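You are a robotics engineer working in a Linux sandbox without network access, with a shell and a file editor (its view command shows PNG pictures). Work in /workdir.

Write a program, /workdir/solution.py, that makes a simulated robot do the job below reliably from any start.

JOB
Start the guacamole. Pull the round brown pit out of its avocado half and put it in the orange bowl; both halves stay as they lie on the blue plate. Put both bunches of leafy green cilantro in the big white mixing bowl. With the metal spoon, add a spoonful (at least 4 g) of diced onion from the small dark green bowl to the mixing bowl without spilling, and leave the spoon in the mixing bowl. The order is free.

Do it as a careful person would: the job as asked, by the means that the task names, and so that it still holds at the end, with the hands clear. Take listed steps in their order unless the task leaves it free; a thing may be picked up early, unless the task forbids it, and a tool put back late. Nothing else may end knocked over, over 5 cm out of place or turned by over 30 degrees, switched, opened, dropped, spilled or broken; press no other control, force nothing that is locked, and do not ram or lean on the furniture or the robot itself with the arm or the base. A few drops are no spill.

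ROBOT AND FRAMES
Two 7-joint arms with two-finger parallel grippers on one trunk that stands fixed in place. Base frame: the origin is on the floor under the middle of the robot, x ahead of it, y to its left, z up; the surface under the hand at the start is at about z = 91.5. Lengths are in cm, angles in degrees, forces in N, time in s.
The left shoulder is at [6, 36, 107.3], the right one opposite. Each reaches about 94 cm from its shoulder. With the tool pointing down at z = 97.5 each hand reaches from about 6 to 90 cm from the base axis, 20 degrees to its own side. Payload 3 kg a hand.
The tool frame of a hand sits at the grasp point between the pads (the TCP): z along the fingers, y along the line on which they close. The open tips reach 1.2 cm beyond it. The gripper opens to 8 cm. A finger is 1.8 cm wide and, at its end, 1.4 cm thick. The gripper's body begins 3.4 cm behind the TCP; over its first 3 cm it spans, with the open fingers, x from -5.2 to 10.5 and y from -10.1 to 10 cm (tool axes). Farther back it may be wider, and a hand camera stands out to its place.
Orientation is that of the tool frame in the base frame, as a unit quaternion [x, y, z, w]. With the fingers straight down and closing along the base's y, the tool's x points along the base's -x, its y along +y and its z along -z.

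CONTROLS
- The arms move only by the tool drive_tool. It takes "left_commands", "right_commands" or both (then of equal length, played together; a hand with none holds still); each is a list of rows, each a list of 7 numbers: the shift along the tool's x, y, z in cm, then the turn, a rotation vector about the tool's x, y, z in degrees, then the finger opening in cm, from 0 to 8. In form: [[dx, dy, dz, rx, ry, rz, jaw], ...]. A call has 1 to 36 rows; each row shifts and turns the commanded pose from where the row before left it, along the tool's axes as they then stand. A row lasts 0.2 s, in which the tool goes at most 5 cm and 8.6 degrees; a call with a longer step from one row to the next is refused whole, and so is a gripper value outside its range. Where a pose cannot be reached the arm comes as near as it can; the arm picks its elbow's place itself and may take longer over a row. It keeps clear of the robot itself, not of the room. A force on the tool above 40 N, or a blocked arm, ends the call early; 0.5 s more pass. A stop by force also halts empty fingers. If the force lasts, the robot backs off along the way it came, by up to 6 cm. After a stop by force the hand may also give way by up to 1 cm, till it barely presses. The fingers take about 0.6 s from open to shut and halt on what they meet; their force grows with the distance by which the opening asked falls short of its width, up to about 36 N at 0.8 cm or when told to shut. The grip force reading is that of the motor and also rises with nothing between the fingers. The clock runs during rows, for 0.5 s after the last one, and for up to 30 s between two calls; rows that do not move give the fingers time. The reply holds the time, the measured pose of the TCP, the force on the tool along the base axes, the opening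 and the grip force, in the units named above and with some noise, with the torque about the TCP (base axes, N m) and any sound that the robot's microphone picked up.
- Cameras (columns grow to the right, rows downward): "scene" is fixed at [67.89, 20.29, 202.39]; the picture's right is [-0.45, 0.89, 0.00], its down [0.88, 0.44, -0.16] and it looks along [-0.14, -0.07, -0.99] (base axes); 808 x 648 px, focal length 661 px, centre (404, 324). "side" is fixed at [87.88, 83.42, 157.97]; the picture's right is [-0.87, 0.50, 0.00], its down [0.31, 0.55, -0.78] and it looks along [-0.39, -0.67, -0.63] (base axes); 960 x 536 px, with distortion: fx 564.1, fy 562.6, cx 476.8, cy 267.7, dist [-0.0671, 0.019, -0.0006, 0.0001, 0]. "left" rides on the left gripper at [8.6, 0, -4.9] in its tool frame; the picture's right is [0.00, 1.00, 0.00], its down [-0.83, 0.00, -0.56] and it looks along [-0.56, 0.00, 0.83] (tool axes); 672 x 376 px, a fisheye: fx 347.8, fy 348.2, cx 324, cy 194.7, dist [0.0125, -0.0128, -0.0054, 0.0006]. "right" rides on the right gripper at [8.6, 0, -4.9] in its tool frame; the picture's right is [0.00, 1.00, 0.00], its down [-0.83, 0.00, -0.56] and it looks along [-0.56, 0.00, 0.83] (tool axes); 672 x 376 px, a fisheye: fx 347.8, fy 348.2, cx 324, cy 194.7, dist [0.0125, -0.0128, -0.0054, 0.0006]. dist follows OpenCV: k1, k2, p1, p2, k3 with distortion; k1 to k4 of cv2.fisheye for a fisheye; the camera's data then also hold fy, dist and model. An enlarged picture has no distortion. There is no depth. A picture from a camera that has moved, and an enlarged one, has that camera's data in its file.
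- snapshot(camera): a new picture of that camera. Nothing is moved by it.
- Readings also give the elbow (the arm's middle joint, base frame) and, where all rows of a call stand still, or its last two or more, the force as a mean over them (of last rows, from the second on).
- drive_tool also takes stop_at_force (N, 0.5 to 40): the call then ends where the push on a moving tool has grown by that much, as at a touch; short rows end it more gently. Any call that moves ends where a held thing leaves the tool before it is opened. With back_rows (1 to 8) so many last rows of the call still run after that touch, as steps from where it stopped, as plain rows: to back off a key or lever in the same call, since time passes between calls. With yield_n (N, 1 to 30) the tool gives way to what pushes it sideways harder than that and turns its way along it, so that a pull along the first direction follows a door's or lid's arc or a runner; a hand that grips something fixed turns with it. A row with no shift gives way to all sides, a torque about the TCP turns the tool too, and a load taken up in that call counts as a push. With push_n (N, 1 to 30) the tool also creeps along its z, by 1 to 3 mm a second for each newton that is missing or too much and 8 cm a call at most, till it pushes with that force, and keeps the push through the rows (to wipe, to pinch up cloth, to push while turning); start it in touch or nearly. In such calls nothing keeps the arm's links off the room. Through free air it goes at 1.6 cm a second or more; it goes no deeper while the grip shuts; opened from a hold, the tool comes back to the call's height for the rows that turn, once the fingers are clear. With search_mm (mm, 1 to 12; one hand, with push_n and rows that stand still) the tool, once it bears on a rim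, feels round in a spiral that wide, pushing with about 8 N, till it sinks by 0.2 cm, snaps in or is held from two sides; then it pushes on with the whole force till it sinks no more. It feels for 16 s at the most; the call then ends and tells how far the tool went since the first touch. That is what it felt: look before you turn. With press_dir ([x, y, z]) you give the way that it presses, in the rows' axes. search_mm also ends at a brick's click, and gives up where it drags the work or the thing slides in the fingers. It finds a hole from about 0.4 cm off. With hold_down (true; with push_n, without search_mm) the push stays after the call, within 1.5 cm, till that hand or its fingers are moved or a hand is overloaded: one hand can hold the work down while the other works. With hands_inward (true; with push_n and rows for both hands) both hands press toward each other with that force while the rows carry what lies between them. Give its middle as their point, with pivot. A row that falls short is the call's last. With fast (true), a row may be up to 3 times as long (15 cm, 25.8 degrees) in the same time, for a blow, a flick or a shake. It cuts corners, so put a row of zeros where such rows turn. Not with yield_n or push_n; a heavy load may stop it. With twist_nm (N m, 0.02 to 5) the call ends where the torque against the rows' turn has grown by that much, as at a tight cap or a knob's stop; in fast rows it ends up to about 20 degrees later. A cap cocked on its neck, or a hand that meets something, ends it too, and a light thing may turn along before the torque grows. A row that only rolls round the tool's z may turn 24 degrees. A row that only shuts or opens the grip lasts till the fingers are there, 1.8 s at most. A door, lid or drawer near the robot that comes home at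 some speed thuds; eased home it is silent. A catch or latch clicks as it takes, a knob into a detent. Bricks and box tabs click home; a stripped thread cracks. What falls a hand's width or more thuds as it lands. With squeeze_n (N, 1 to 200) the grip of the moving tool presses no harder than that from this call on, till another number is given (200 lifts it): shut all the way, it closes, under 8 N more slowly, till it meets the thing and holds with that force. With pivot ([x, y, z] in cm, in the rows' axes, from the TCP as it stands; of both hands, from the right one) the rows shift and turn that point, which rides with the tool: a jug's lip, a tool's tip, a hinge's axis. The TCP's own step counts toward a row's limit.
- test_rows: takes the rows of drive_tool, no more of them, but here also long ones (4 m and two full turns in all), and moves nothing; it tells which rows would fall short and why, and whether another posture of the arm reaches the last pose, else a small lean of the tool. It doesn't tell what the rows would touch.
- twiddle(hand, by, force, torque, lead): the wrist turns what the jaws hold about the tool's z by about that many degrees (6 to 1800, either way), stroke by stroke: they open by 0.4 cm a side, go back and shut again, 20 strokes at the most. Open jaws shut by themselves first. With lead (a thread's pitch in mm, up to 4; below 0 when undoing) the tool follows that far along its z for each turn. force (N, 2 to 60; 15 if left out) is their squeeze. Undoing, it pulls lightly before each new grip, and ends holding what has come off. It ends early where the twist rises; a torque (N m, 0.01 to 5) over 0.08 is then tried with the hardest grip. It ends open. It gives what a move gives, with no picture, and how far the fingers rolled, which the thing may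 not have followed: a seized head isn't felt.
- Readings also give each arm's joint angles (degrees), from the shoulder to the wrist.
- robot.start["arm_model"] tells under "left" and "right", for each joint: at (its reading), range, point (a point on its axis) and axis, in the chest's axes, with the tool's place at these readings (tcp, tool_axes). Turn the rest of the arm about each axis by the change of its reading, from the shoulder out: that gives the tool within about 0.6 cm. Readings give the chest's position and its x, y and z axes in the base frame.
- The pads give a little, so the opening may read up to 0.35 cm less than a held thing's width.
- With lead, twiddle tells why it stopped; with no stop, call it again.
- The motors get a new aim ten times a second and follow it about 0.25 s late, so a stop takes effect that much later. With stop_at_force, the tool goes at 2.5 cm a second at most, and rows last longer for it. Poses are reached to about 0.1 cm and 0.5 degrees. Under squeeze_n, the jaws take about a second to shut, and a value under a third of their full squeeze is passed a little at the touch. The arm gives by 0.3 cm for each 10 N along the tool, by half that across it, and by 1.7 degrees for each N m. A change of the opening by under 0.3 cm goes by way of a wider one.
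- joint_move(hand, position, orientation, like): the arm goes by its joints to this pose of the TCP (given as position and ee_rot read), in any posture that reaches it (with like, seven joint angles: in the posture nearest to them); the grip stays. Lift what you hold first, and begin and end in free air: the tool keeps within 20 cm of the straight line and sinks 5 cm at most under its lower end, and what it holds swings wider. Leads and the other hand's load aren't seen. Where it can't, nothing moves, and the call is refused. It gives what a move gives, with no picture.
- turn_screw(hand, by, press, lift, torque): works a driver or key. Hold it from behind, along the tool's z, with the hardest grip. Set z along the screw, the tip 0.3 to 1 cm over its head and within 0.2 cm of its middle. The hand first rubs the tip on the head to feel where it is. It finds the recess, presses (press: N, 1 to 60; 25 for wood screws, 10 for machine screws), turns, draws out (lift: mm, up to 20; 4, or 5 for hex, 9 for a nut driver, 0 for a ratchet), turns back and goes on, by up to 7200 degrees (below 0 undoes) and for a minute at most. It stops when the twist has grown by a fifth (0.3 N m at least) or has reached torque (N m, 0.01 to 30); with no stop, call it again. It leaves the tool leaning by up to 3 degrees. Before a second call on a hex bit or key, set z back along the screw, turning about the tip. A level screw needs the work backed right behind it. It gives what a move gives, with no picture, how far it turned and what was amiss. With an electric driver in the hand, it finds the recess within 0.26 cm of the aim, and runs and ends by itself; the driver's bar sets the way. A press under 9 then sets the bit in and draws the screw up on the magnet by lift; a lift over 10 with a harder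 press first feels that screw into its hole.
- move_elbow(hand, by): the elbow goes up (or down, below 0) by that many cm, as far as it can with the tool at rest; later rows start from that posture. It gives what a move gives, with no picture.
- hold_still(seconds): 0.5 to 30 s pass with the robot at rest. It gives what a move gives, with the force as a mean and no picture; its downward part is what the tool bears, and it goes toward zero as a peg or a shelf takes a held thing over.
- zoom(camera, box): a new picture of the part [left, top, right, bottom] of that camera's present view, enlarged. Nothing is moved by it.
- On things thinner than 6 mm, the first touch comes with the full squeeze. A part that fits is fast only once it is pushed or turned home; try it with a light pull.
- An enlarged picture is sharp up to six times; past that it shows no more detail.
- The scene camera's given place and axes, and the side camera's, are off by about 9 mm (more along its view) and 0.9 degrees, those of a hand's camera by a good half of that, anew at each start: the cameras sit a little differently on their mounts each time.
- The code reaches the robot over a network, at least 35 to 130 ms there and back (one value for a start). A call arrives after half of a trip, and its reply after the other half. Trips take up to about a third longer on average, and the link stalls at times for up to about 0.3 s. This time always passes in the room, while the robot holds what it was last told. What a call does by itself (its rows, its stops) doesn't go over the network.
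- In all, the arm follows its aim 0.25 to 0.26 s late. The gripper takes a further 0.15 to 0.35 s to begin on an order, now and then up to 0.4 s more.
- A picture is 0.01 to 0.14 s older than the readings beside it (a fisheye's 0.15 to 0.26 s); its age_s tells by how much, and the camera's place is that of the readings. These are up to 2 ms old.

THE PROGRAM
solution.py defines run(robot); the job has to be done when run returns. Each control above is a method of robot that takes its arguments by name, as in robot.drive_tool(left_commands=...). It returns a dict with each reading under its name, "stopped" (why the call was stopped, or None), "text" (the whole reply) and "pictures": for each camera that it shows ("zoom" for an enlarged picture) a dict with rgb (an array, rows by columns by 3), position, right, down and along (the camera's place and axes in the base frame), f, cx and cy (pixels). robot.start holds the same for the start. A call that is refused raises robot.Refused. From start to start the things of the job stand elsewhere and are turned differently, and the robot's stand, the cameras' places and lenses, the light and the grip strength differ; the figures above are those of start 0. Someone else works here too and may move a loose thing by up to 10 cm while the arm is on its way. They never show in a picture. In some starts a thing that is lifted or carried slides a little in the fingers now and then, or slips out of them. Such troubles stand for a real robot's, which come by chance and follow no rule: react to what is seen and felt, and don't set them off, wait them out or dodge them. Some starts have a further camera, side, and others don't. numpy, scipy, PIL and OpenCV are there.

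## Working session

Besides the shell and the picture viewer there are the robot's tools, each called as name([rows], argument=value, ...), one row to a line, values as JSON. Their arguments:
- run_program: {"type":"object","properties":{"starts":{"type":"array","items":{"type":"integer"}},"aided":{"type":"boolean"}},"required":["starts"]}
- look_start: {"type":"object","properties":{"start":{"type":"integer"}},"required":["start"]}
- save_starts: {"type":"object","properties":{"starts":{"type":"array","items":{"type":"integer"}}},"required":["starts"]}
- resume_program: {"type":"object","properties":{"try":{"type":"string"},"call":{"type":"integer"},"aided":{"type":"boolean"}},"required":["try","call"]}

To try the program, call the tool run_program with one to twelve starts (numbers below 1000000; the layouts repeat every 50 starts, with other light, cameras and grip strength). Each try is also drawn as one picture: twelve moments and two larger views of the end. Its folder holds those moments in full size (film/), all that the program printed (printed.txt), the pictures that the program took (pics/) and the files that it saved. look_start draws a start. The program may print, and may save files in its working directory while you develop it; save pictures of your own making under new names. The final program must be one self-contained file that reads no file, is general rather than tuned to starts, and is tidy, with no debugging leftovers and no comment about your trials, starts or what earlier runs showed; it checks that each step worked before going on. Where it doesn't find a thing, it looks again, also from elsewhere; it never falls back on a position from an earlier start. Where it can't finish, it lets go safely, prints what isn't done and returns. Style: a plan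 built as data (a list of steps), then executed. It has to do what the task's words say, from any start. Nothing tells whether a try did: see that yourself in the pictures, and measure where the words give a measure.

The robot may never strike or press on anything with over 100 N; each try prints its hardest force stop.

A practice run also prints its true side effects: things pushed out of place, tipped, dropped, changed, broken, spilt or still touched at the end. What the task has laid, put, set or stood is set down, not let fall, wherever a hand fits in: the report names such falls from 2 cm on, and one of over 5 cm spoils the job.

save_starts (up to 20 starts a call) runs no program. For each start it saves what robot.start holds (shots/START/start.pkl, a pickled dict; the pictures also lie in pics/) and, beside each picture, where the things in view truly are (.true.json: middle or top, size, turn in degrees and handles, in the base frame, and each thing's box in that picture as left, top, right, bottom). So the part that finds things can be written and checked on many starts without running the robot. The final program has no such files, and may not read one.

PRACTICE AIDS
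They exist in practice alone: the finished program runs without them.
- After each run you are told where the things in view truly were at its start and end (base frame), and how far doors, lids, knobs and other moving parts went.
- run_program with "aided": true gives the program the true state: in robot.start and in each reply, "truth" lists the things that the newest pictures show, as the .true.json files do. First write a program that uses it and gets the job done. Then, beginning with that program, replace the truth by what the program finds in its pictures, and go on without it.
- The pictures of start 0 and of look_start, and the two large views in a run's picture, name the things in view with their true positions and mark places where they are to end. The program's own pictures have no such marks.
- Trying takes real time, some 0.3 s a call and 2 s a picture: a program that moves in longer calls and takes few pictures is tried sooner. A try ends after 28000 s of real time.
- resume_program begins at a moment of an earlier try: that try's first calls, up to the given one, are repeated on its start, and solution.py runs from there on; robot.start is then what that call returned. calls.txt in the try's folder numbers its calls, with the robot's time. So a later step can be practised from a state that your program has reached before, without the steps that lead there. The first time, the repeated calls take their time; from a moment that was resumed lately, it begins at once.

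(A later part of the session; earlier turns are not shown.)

run_program(starts=[200,201,202,203,204,205,206,207,208,209,211,212])

```text
start 200: the program ran to its end; ended at 354 s after 162 calls; force stops 0; side effects: none; picture: runs/048_start200/film.png
truly, at the start (base frame, cm): avocado pit middle [77.0, 40.2, 95.3], turned 180.0 degrees; serving bowl middle [53.5, 45.7, 94.3], turned 121.0 degrees; cilantro bunch middle [69.8, -21.5, 96.7], turned 180.0 degrees; mixing bowl middle [77.0, 19.5, 96.3], turned 180.0 degrees; cilantro bunch middle [69.1, -27.1, 97.3], turned 180.0 degrees; spoon middle [42.7, 15.9, 92.4], turned -93.0 degrees; onion prep bowl middle [59.5, 17.0, 94.0], turned 180.0 degrees; cutting board middle [72.3, -19.0, 92.5], turned -179.0 degrees; lime half middle [65.4, -32.8, 94.8], turned -140.0 degrees; red onion middle [82.5, -14.7, 96.8], turned -160.0 degrees; lime half middle [71.8, -33.4, 94.8], turned 180.0 degrees; pepper shaker middle [83.6, -25.3, 98.0], turned -95.0 degrees; unpitted avocado flesh middle [75.8, 40.0, 93.6], turned -172.0 degrees; salt shaker middle [80.6, -31.2, 98.0], turned -95.0 degrees; avocado skin middle [75.8, 40.0, 93.5], turned -172.0 degrees; pitted avocado flesh middle [75.9, 48.0, 93.6], turned 12.0 degrees
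truly, at the end (base frame, cm): avocado pit middle [53.5, 45.5, 94.1], turned -180.0 degrees; serving bowl middle [53.5, 45.7, 94.3], turned 121.0 degrees; cilantro bunch middle [72.0, 21.8, 97.4], turned -148.0 degrees; mixing bowl middle [77.0, 19.5, 96.3], turned -180.0 degrees; cilantro bunch middle [76.2, 15.7, 100.2], turned -169.0 degrees; spoon middle [75.1, 17.5, 97.2], turned 32.0 degrees; onion prep bowl middle [59.5, 17.0, 94.0], turned 180.0 degrees
truly, parts that move: dishwasher power button slides from 0 (shut) to 2 (open) mm: -0 at the start, -0 to -0 on the way, -0 at the end; dishwasher start button slides from 0 (shut) to 2 (open) mm: -0 at the start, -0 to -0 on the way, -0 at the end; kettle switch turns from 0 (shut) to 14 (open) degrees: 0 at the start, 0 to 0 on the way, 0 at the end; kettle lid turns from 0 (shut) to 82 (open) degrees: -0 at the start, -0 to -0 on the way, -0 at the end
Every step is done and checked.

start 201: the program ran to its end; ended at 355 s after 156 calls; force stops 0; side effects: none; picture: runs/048_start201/film.png
truly, at the start (base frame, cm): avocado pit middle [72.0, 35.2, 95.3], turned 180.0 degrees; serving bowl middle [44.5, 38.6, 94.3], turned 139.0 degrees; cilantro bunch middle [64.8, -26.5, 96.7], turned 180.0 degrees; mixing bowl middle [72.0, 14.5, 96.3], turned 180.0 degrees; cilantro bunch middle [64.1, -32.1, 97.3], turned 180.0 degrees; spoon middle [42.2, 13.0, 92.4], turned -84.0 degrees; onion prep bowl middle [54.5, 12.0, 94.0], turned 180.0 degrees; red onion middle [77.5, -19.7, 96.8], turned -160.0 degrees; cutting board middle [67.3, -24.0, 92.5], turned -179.0 degrees; pepper shaker middle [78.6, -30.3, 98.0], turned -95.0 degrees; salt shaker middle [75.6, -36.2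, 98.0], turned -95.0 degrees; lime half middle [60.4, -37.8, 94.8], turned -140.0 degrees; lime half middle [66.8, -38.4, 94.8], turned 180.0 degrees; unpitted avocado flesh middle [70.8, 35.0, 93.6], turned -172.0 degrees; avocado skin middle [70.8, 35.0, 93.5], turned -172.0 degrees; kettle lid middle [96.7, -1.5, 111.0], turned to -0.0 degrees (shut 0.0, open 82.0)
truly, at the end (base frame, cm): avocado pit middle [44.6, 38.5, 94.1], turned 180.0 degrees; serving bowl middle [44.5, 38.6, 94.3], turned 139.0 degrees; cilantro bunch middle [67.0, 16.0, 97.2], turned -138.0 degrees; mixing bowl middle [72.0, 14.5, 96.3], turned 180.0 degrees; cilantro bunch middle [71.5, 9.8, 100.4], turned -164.0 degrees; spoon middle [70.5, 12.0, 97.2], turned 38.0 degrees; onion prep bowl middle [54.5, 12.0, 94.0], turned 180.0 degrees; lime half middle [60.4, -37.8, 94.8], turned -140.0 degrees; avocado middle [50.0, 75.0, 94.7], turned 180.0 degrees
truly, parts that move: kettle lid turns from 0 (shut) to 82 (open) degrees: -0 at the start, -0 to -0 on the way, -0 at the end; dishwasher power button slides from 0 (shut) to 2 (open) mm: -0 at the start, -0 to -0 on the way, -0 at the end; kettle switch turns from 0 (shut) to 14 (open) degrees: 0 at the start, 0 to 0 on the way, 0 at the end; dishwasher start button slides from 0 (shut) to 2 (open) mm: -0 at the start, -0 to -0 on the way, -0 at the end
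Every step is done and checked.

start 202: the program ran to its end; ended at 339 s after 159 calls; force stops 0; side effects: none; picture: runs/048_start202/film.png
truly, at the start (base frame, cm): avocado pit middle [77.0, 40.2, 95.3], turned 180.0 degrees; serving bowl middle [54.2, 49.3, 94.3], turned 89.0 degrees; cilantro bunch middle [69.8, -21.5, 96.7], turned 180.0 degrees; mixing bowl middle [77.0, 19.5, 96.3], turned 180.0 degrees; cilantro bunch middle [69.1, -27.1, 97.3], turned 180.0 degrees; spoon middle [43.5, 19.8, 92.4], turned 71.0 degrees; onion prep bowl middle [59.5, 17.0, 94.0], turned 180.0 degrees; lime half middle [65.4, -32.8, 94.8], turned -140.0 degrees; cutting board middle [72.3, -19.0, 92.5], turned -179.0 degrees; red onion middle [82.5, -14.7, 96.8], turned -160.0 degrees; lime half middle [71.8, -33.4, 94.8], turned 180.0 degrees; pepper shaker middle [83.6, -25.3, 98.0], turned -95.0 degrees; salt shaker middle [80.6, -31.2, 98.0], turned -95.0 degrees
truly, at the end (base frame, cm): avocado pit middle [54.2, 48.9, 94.1], turned -180.0 degrees; serving bowl middle [54.2, 49.3, 94.3], turned 89.0 degrees; cilantro bunch middle [71.1, 20.6, 97.5], turned -134.0 degrees; mixing bowl middle [77.0, 19.5, 96.3], turned 180.0 degrees; cilantro bunch middle [77.8, 15.1, 100.6], turned -157.0 degrees; spoon middle [76.0, 18.4, 96.3], turned 44.0 degrees; onion prep bowl middle [59.5, 17.0, 94.0], turned 180.0 degrees
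truly, parts that move: kettle switch turns from 0 (shut) to 14 (open) degrees: 0 at the start, 0 to 0 on the way, 0 at the end; dishwasher power button slides from 0 (shut) to 2 (open) mm: -0 at the start, -0 to -0 on the way, -0 at the end; dishwasher start button slides from 0 (shut) to 2 (open) mm: -0 at the start, -0 to -0 on the way, -0 at the end; kettle lid turns from 0 (shut) to 82 (open) degrees: -0 at the start, -0 to -0 on the way, -0 at the end
Every step is done and checked.

start 203: the program ran to its end; ended at 415 s after 179 calls; force stops 0; side effects: none; picture: runs/048_start203/film.png
truly, at the start (base frame, cm): avocado pit middle [77.0, 35.2, 95.3], turned 180.0 degrees; serving bowl middle [51.5, 39.0, 94.3], turned -13.0 degrees; cilantro bunch middle [69.8, -26.5, 96.7], turned -180.0 degrees; mixing bowl middle [77.0, 14.5, 96.3], turned -180.0 degrees; cilantro bunch middle [69.1, -32.1, 97.3], turned 180.0 degrees; spoon middle [41.9, 15.7, 92.4], turned -88.0 degrees; onion prep bowl middle [59.5, 12.0, 94.0], turned -180.0 degrees; unpitted avocado flesh middle [75.8, 35.0, 93.6], turned -172.0 degrees; avocado skin middle [75.8, 35.0, 93.5], turned -172.0 degrees; pitted avocado flesh middle [75.9, 43.0, 93.6], turned 12.0 degrees; cutting board middle [72.4, -24.0, 92.5], turned -179.0 degrees; avocado skin middle [75.9, 43.0, 93.5], turned 12.0 degrees
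truly, at the end (base frame, cm): avocado pit middle [51.5, 38.7, 94.1], turned -180.0 degrees; serving bowl middle [51.5, 39.0, 94.3], turned -13.0 degrees; cilantro bunch middle [71.2, 17.5, 97.6], turned -149.0 degrees; mixing bowl middle [77.0, 14.5, 96.3], turned 180.0 degrees; cilantro bunch middle [78.5, 11.4, 100.3], turned -143.0 degrees; spoon middle [73.8, 12.4, 97.6], turned 35.0 degrees; onion prep bowl middle [59.5, 12.0, 94.0], turned -180.0 degrees; lime half middle [65.4, -37.8, 94.8], turned -140.0 degrees
truly, parts that move: kettle switch turns from 0 (shut) to 14 (open) degrees: 0 at the start, 0 to 0 on the way, 0 at the end; dishwasher power button slides from 0 (shut) to 2 (open) mm: -0 at the start, -0 to -0 on the way, -0 at the end; dishwasher start button slides from 0 (shut) to 2 (open) mm: -0 at the start, -0 to -0 on the way, -0 at the end; kettle lid turns from 0 (shut) to 82 (open) degrees: -0 at the start, -0 to -0 on the way, -0 at the end
Trouble with a spoonful of onion and the spoon in the mixing bowl: the fingertips didn't meet the spoon's handle.
Every step is done and checked.

start 204: the program ran to its end; ended at 350 s after 157 calls; force stops 0; side effects: none; picture: runs/048_start204/film.png
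truly, at the start (base frame, cm): avocado pit middle [77.0, 30.2, 95.3], turned 180.0 degrees; serving bowl middle [52.3, 40.2, 94.3], turned 21.0 degrees; cilantro bunch middle [69.8, -31.5, 96.7], turned 180.0 degrees; mixing bowl middle [77.0, 9.5, 96.3], turned 180.0 degrees; cilantro bunch middle [69.1, -37.1, 97.3], turned 180.0 degrees; spoon middle [49.0, 13.0, 92.4], turned -90.0 degrees; onion prep bowl middle [58.5, 7.4, 94.0], turned -92.0 degrees; cutting board middle [72.3, -29.0, 92.5], turned -179.0 degrees; red onion middle [82.5, -24.7, 96.8], turned -160.0 degrees; unpitted avocado flesh middle [75.8, 30.0, 93.6], turned -172.0 degrees; avocado skin middle [75.8, 30.0, 93.5], turned -172.0 degrees; pitted avocado flesh middle [75.9, 38.0, 93.6], turned 12.0 degrees; lime half middle [65.4, -42.8, 94.8], turned -140.0 degrees; avocado skin middle [75.9, 38.0, 93.5], turned 12.0 degrees; blue plate middle [76.0, 34.0, 92.5], turned 180.0 degrees; pepper shaker middle [83.6, -35.3, 98.0], turned -95.0 degrees
truly, at the end (base frame, cm): avocado pit middle [52.4, 40.0, 94.1], turned -180.0 degrees; serving bowl middle [52.3, 40.2, 94.3], turned 21.0 degrees; cilantro bunch middle [73.4, 12.8, 100.0], turned -164.0 degrees; mixing bowl middle [77.0, 9.5, 96.3], turned 180.0 degrees; cilantro bunch middle [75.9, 5.7, 100.2], turned -169.0 degrees; spoon middle [75.7, 8.5, 96.4], turned 20.0 degrees; onion prep bowl middle [58.5, 7.4, 94.0], turned -93.0 degrees; avocado middle [55.0, 70.0, 94.7], turned 180.0 degrees; lime half middle [65.4, -42.8, 94.8], turned -140.0 degrees
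truly, parts that move: dishwasher start button slides from 0 (shut) to 2 (open) mm: -0 at the start, -0 to -0 on the way, -0 at the end; kettle switch turns from 0 (shut) to 14 (open) degrees: 0 at the start, 0 to 0 on the way, 0 at the end; kettle lid turns from 0 (shut) to 82 (open) degrees: -0 at the start, -0 to -0 on the way, -0 at the end; dishwasher power button slides from 0 (shut) to 2 (open) mm: -0 at the start, -0 to -0 on the way, -0 at the end
Every step is done and checked.

start 205: the program ran to its end; ended at 335 s after 150 calls; force stops 0; side effects: none; picture: runs/048_start205/film.png
truly, at the start (base frame, cm): avocado pit middle [79.3, -29.6, 95.3], turned 135.0 degrees; serving bowl middle [66.0, -0.8, 94.3], turned -127.0 degrees; cilantro bunch middle [30.6, -68.1, 96.7], turned 135.0 degrees; mixing bowl middle [64.7, -44.2, 96.3], turned 135.0 degrees; cilantro bunch middle [26.2, -71.6, 97.3], turned 135.0 degrees; spoon middle [41.5, -21.6, 92.4], turned -115.0 degrees; onion prep bowl middle [50.6, -33.6, 94.0], turned 135.0 degrees; red onion middle [44.4, -72.3, 96.8], turned 155.0 degrees; kettle lid middle [70.9, -72.9, 111.0], turned to -0.0 degrees (shut 0.0, open 82.0); cutting board middle [34.2, -68.1, 92.5], turned 136.0 degrees; pepper shaker middle [37.7, -80.5, 98.0], turned -140.0 degrees; kettle switch middle [63.3, -64.9, 95.3], turned to 0.0 degrees (shut 0.0, open 14.0)
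truly, at the end (base frame, cm): avocado pit middle [65.8, -0.8, 94.1], turned 135.0 degrees; serving bowl middle [66.0, -0.8, 94.3], turned -127.0 degrees; cilantro bunch middle [67.2, -39.6, 97.2], turned 119.0 degrees; mixing bowl middle [64.7, -44.2, 96.3], turned 135.0 degrees; cilantro bunch middle [62.3, -45.3, 100.8], turned 117.0 degrees; spoon middle [63.0, -43.1, 96.5], turned -76.0 degrees; onion prep bowl middle [50.6, -33.6, 94.0], turned 135.0 degrees; cutting board middle [34.2, -68.1, 92.5], turned 136.0 degrees; red onion middle [44.4, -72.3, 96.8], turned 155.0 degrees; lime half middle [19.5, -73.0, 94.8], turned 175.0 degrees; pepper shaker middle [37.7, -80.5, 98.0], turned -140.0 degrees; dishwasher power button middle [27.0, -45.4, 82.5], slid to -0.0 (shut 0.0, open 0.2); lime half middle [23.6, -77.9, 94.8], turned 135.0 degrees; salt shaker middle [31.4, -82.6, 98.0], turned -140.0 degrees
truly, parts that move: kettle lid turns from 0 (shut) to 82 (open) degrees: -0 at the start, -0 to -0 on the way, -0 at the end; kettle switch turns from 0 (shut) to 14 (open) degrees: 0 at the start, 0 to 0 on the way, 0 at the end; dishwasher power button slides from 0 (shut) to 2 (open) mm: -0 at the start, -0 to -0 on the way, -0 at the end; dishwasher start button slides from 0 (shut) to 2 (open) mm: -0 at the start, -0 to -0 on the way, -0 at the end; cutlery drawer slides from 0 (shut) to 360 (open) mm: 0 at the start, 0 to 0 on the way, 0 at the end
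Every step is done and checked.

start 206: the program ran to its end; ended at 447 s after 195 calls; force stops 0; side effects: none; picture: runs/048_start206/film.png
truly, at the start (base frame, cm): avocado pit middle [72.0, 35.2, 95.3], turned 180.0 degrees; serving bowl middle [50.0, 38.0, 94.3], turned -180.0 degrees; cilantro bunch middle [64.8, -26.5, 96.7], turned -180.0 degrees; mixing bowl middle [72.0, 14.5, 96.3], turned -180.0 degrees; cilantro bunch middle [64.1, -32.1, 97.3], turned 180.0 degrees; spoon middle [40.3, 10.3, 92.4], turned -119.0 degrees; onion prep bowl middle [54.5, 12.0, 94.0], turned -180.0 degrees; cutting board middle [67.4, -24.0, 92.5], turned -179.0 degrees; unpitted avocado flesh middle [70.8, 35.0, 93.6], turned -172.0 degrees; red onion middle [77.5, -19.7, 96.8], turned -160.0 degrees; avocado skin middle [70.8, 35.0, 93.5], turned -172.0 degrees; pitted avocado flesh middle [70.9, 43.0, 93.6], turned 12.0 degrees; avocado skin middle [70.9, 43.0, 93.5], turned 12.0 degrees; lime half middle [60.4, -37.8, 94.8], turned -140.0 degrees; blue plate middle [71.0, 39.0, 92.5], turned 180.0 degrees; pepper shaker middle [78.6, -30.3, 98.0], turned -95.0 degrees
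truly, at the end (base frame, cm): avocado pit middle [49.9, 37.7, 94.1], turned -180.0 degrees; serving bowl middle [50.0, 38.0, 94.3], turned -180.0 degrees; cilantro bunch middle [68.6, 17.2, 98.9], turned -159.0 degrees; mixing bowl middle [72.0, 14.5, 96.3], turned 180.0 degrees; cilantro bunch middle [71.5, 10.1, 100.4], turned -162.0 degrees; spoon middle [69.5, 12.5, 97.4], turned 36.0 degrees; onion prep bowl middle [54.5, 12.0, 94.0], turned 180.0 degrees; lime half middle [60.4, -37.8, 94.8], turned -140.0 degrees; avocado middle [50.0, 75.0, 94.7], turned 180.0 degrees
truly, parts that move: dishwasher power button slides from 0 (shut) to 2 (open) mm: -0 at the start, -0 to -0 on the way, -0 at the end; dishwasher start button slides from 0 (shut) to 2 (open) mm: -0 at the start, -0 to -0 on the way, -0 at the end; kettle switch turns from 0 (shut) to 14 (open) degrees: 0 at the start, 0 to 0 on the way, 0 at the end; kettle lid turns from 0 (shut) to 82 (open) degrees: -0 at the start, -0 to -0 on the way, -0 at the end
Every step is done and checked.

start 207: the program ran to its end; ended at 465 s after 206 calls; force stops 0; side effects: none; picture: runs/048_start207/film.png
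truly, at the start (base frame, cm): avocado pit middle [72.0, 35.2, 95.3], turned 180.0 degrees; serving bowl middle [45.2, 31.8, 94.3], turned -20.0 degrees; cilantro bunch middle [64.8, -26.5, 96.7], turned 180.0 degrees; mixing bowl middle [72.0, 14.5, 96.3], turned 180.0 degrees; cilantro bunch middle [64.1, -32.1, 97.3], turned 180.0 degrees; spoon middle [40.9, 8.5, 92.4], turned 111.0 degrees; onion prep bowl middle [54.5, 12.0, 94.0], turned 180.0 degrees; unpitted avocado flesh middle [70.8, 35.0, 93.6], turned -172.0 degrees; avocado skin middle [70.8, 35.0, 93.5], turned -172.0 degrees; pitted avocado flesh middle [70.9, 43.0, 93.6], turned 12.0 degrees
truly, at the end (base frame, cm): avocado pit middle [45.4, 31.6, 94.1], turned -180.0 degrees; serving bowl middle [45.2, 31.8, 94.3], turned -20.0 degrees; cilantro bunch middle [66.0, 16.1, 97.5], turned -137.0 degrees; mixing bowl middle [72.0, 14.5, 96.3], turned 180.0 degrees; cilantro bunch middle [72.2, 10.0, 100.3], turned -159.0 degrees; spoon middle [71.1, 13.4, 96.3], turned 44.0 degrees; onion prep bowl middle [54.5, 12.0, 94.0], turned 180.0 degrees; lime half middle [60.4, -37.8, 94.8], turned -140.0 degrees
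truly, parts that move: dishwasher power button slides from 0 (shut) to 2 (open) mm: -0 at the start, -0 to -0 on the way, -0 at the end; dishwasher start button slides from 0 (shut) to 2 (open) mm: -0 at the start, -0 to -0 on the way, -0 at the end; kettle switch turns from 0 (shut) to 14 (open) degrees: 0 at the start, 0 to 0 on the way, 0 at the end; kettle lid turns from 0 (shut) to 82 (open) degrees: -0 at the start, -0 to -0 on the way, -0 at the end
Trouble with a spoonful of onion and the spoon in the mixing bowl: the fingertips didn't meet the spoon's handle.
Every step is done and checked.

start 208: the program ran to its end; ended at 412 s after 180 calls; force stops 0; side effects: cilantro bunch was let fall 3 cm into its place; picture: runs/048_start208/film.png
truly, at the start (base frame, cm): avocado pit middle [72.0, 35.2, 95.3], turned 180.0 degrees; serving bowl middle [47.8, 45.0, 94.3], turned -31.0 degrees; cilantro bunch middle [64.8, -26.5, 96.7], turned 180.0 degrees; mixing bowl middle [72.0, 14.5, 96.3], turned 180.0 degrees; cilantro bunch middle [64.1, -32.1, 97.3], turned 180.0 degrees; spoon middle [36.9, 15.8, 92.4], turned -87.0 degrees; onion prep bowl middle [54.5, 12.0, 94.0], turned 180.0 degrees; unpitted avocado flesh middle [70.8, 35.0, 93.6], turned -172.0 degrees; avocado skin middle [70.8, 35.0, 93.5], turned -172.0 degrees; cutting board middle [67.3, -24.0, 92.5], turned -179.0 degrees; pitted avocado flesh middle [70.9, 43.0, 93.6], turned 12.0 degrees; avocado skin middle [70.9, 43.0, 93.5], turned 12.0 degrees; blue plate middle [71.0, 39.0, 92.5], turned 180.0 degrees; red onion middle [77.5, -19.7, 96.8], turned -160.0 degrees; dishwasher start button middle [46.2, -19.0, 82.5], slid to -0.0 (shut 0.0, open 0.2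); lime half middle [60.4, -37.8, 94.8], turned -140.0 degrees
truly, at the end (base frame, cm): avocado pit middle [47.8, 44.9, 94.1], turned 180.0 degrees; serving bowl middle [47.8, 45.0, 94.3], turned -31.0 degrees; cilantro bunch middle [67.0, 16.5, 97.3], turned -144.0 degrees; mixing bowl middle [72.0, 14.5, 96.3], turned 180.0 degrees; cilantro bunch middle [73.0, 13.4, 100.8], turned -144.0 degrees; spoon middle [70.9, 12.3, 97.1], turned 37.0 degrees; onion prep bowl middle [54.5, 12.0, 94.0], turned 180.0 degrees; lime half middle [60.4, -37.8, 94.8], turned -140.0 degrees; avocado middle [50.0, 75.0, 94.7], turned 180.0 degrees
truly, parts that move: dishwasher start button slides from 0 (shut) to 2 (open) mm: -0 at the start, -0 to -0 on the way, -0 at the end; dishwasher power button slides from 0 (shut) to 2 (open) mm: -0 at the start, -0 to -0 on the way, -0 at the end; cutlery drawer slides from 0 (shut) to 360 (open) mm: 0 at the start, 0 to 0 on the way, 0 at the end; kettle switch turns from 0 (shut) to 14 (open) degrees: 0 at the start, 0 to 0 on the way, 0 at the end; kettle lid turns from 0 (shut) to 82 (open) degrees: -0 at the start, -0 to -0 on the way, -0 at the end
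Every step is done and checked.

start 209: the program ran to its end; ended at 370 s after 160 calls; force stops 0; side effects: none; picture: runs/048_start209/film.png
truly, at the start (base frame, cm): avocado pit middle [77.0, 40.2, 95.3], turned 180.0 degrees; serving bowl middle [50.5, 46.3, 94.3], turned -31.0 degrees; cilantro bunch middle [69.8, -21.5, 96.7], turned 180.0 degrees; mixing bowl middle [77.0, 19.5, 96.3], turned 180.0 degrees; cilantro bunch middle [69.1, -27.1, 97.3], turned 180.0 degrees; spoon middle [45.8, 23.6, 92.4], turned -107.0 degrees; onion prep bowl middle [59.5, 17.0, 94.0], turned 180.0 degrees; lime half middle [65.4, -32.8, 94.8], turned -140.0 degrees; cutting board middle [72.3, -19.0, 92.5], turned -179.0 degrees; unpitted avocado flesh middle [75.8, 40.0, 93.6], turned -172.0 degrees; avocado skin middle [75.8, 40.0, 93.5], turned -172.0 degrees; pitted avocado flesh middle [75.9, 48.0, 93.6], turned 12.0 degrees; avocado skin middle [75.9, 48.0, 93.5], turned 12.0 degrees; blue plate middle [76.0, 44.0, 92.5], turned 180.0 degrees
truly, at the end (base frame, cm): avocado pit middle [50.4, 46.2, 94.1], turned 180.0 degrees; serving bowl middle [50.5, 46.3, 94.3], turned -31.0 degrees; cilantro bunch middle [71.8, 21.8, 97.4], turned -147.0 degrees; mixing bowl middle [77.0, 19.5, 96.3], turned -180.0 degrees; cilantro bunch middle [76.9, 15.3, 100.2], turned -161.0 degrees; spoon middle [75.3, 17.4, 97.2], turned 37.0 degrees; onion prep bowl middle [59.5, 17.0, 94.0], turned 180.0 degrees
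truly, parts that move: dishwasher power button slides from 0 (shut) to 2 (open) mm: -0 at the start, -0 to -0 on the way, -0 at the end; dishwasher start button slides from 0 (shut) to 2 (open) mm: -0 at the start, -0 to -0 on the way, -0 at the end; kettle switch turns from 0 (shut) to 14 (open) degrees: 0 at the start, 0 to 0 on the way, 0 at the end; kettle lid turns from 0 (shut) to 82 (open) degrees: -0 at the start, -0 to -0 on the way, -0 at the end
Every step is done and checked.

start 211: the program ran to its end; ended at 578 s after 249 calls; force stops 0; side effects: none; picture: runs/048_start211/film.png
truly, at the start (base frame, cm): avocado pit middle [77.0, 30.2, 95.3], turned 180.0 degrees; serving bowl middle [53.2, 29.0, 94.3], turned 171.0 degrees; cilantro bunch middle [69.8, -31.5, 96.7], turned 180.0 degrees; mixing bowl middle [77.0, 9.5, 96.3], turned 180.0 degrees; cilantro bunch middle [69.1, -37.1, 97.3], turned 180.0 degrees; spoon middle [46.3, 6.5, 92.4], turned 69.0 degrees; onion prep bowl middle [59.5, 7.0, 94.0], turned 180.0 degrees; unpitted avocado flesh middle [75.8, 30.0, 93.6], turned -172.0 degrees; avocado skin middle [75.8, 30.0, 93.5], turned -172.0 degrees
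truly, at the end (base frame, cm): avocado pit middle [53.3, 28.7, 94.1], turned -180.0 degrees; serving bowl middle [53.2, 29.0, 94.3], turned 171.0 degrees; cilantro bunch middle [72.0, 11.8, 97.3], turned -146.0 degrees; mixing bowl middle [77.0, 9.5, 96.3], turned 180.0 degrees; cilantro bunch middle [77.2, 9.4, 100.5], turned -151.0 degrees; spoon middle [75.4, 6.2, 97.4], turned 39.0 degrees; onion prep bowl middle [60.0, 6.9, 94.0], turned -175.0 degrees; avocado middle [55.0, 70.0, 94.7], turned 180.0 degrees; lime half middle [65.4, -42.8, 94.8], turned -140.0 degrees
truly, parts that move: kettle switch turns from 0 (shut) to 14 (open) degrees: 0 at the start, 0 to 0 on the way, 0 at the end; kettle lid turns from 0 (shut) to 82 (open) degrees: -0 at the start, -0 to -0 on the way, -0 at the end; dishwasher power button slides from 0 (shut) to 2 (open) mm: -0 at the start, -0 to -0 on the way, -0 at the end; dishwasher start button slides from 0 (shut) to 2 (open) mm: -0 at the start, -0 to -0 on the way, -0 at the end
Trouble with a spoonful of onion and the spoon in the mixing bowl: the spoon isn't firm in the fingers.
Trouble with a spoonful of onion and the spoon in the mixing bowl: the fingertips didn't meet the spoon's handle.
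Trouble with a spoonful of onion and the spoon in the mixing bowl: the hand touched something on its way down to the spoon.
Every step is done and checked.

start 212: the program ran to its end; ended at 431 s after 192 calls; force stops 0; side effects: cilantro bunch was let fall 4 cm into its place; picture: runs/048_start212/film.png
truly, at the start (base frame, cm): avocado pit middle [77.0, 30.2, 95.3], turned 180.0 degrees; serving bowl middle [51.8, 41.6, 94.3], turned 27.0 degrees; cilantro bunch middle [69.8, -31.5, 96.7], turned 180.0 degrees; mixing bowl middle [77.0, 9.5, 96.3], turned 180.0 degrees; cilantro bunch middle [69.1, -37.1, 97.3], turned 180.0 degrees; spoon middle [45.4, 13.8, 92.4], turned -107.0 degrees; onion prep bowl middle [59.5, 7.0, 94.0], turned 180.0 degrees; cutting board middle [72.3, -29.0, 92.5], turned -179.0 degrees; red onion middle [82.5, -24.7, 96.8], turned -160.0 degrees; lime half middle [65.4, -42.8, 94.8], turned -140.0 degrees; pepper shaker middle [83.6, -35.3, 98.0], turned -95.0 degrees; unpitted avocado flesh middle [75.8, 30.0, 93.6], turned -172.0 degrees; lime half middle [71.8, -43.4, 94.8], turned 180.0 degrees; avocado skin middle [75.8, 30.0, 93.5], turned -172.0 degrees; salt shaker middle [80.6, -41.2, 98.0], turned -95.0 degrees; pitted avocado flesh middle [75.9, 38.0, 93.6], turned 12.0 degrees
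truly, at the end (base frame, cm): avocado pit middle [51.9, 41.5, 94.1], turned 180.0 degrees; serving bowl middle [51.8, 41.6, 94.3], turned 27.0 degrees; cilantro bunch middle [72.2, 12.2, 97.4], turned -151.0 degrees; mixing bowl middle [77.0, 9.5, 96.3], turned 180.0 degrees; cilantro bunch middle [76.0, 5.6, 100.2], turned -166.0 degrees; spoon middle [74.8, 7.0, 97.4], turned 35.0 degrees; onion prep bowl middle [59.5, 7.0, 94.0], turned 180.0 degrees; avocado middle [55.0, 70.0, 94.7], turned 180.0 degrees; lime half middle [65.4, -42.8, 94.8], turned -140.0 degrees
truly, parts that move: dishwasher power button slides from 0 (shut) to 2 (open) mm: -0 at the start, -0 to -0 on the way, -0 at the end; kettle switch turns from 0 (shut) to 14 (open) degrees: 0 at the start, 0 to 0 on the way, 0 at the end; dishwasher start button slides from 0 (shut) to 2 (open) mm: -0 at the start, -0 to -0 on the way, -0 at the end; kettle lid turns from 0 (shut) to 82 (open) degrees: -0 at the start, -0 to -0 on the way, -0 at the end
Trouble with a spoonful of onion and the spoon in the mixing bowl: the left hand stopped in row 3 (left hand): the held thing left the tool; the commanded pose is now the measured one.
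Every step is done and checked.
```

```bash
cd /workdir && wc -l solution.py && md5sum solution.py && ls runs | tail -15 && ls runs/048_start212 && cat runs/048_start212/printed.txt
```

```text
1438 solution.py
16a943172193b14a30caaedbbcbdc1ae  solution.py
047_start181
047_start186
047_start196
048_start200
048_start201
048_start202
048_start203
048_start204
048_start205
048_start206
048_start207
048_start208
048_start209
048_start211
048_start212
calls.txt
film
film.png
pics
printed.txt
solution.py
Trouble with a spoonful of onion and the spoon in the mixing bowl: the left hand stopped in row 3 (left hand): the held thing left the tool; the commanded pose is now the measured one.
Every step is done and checked.
```

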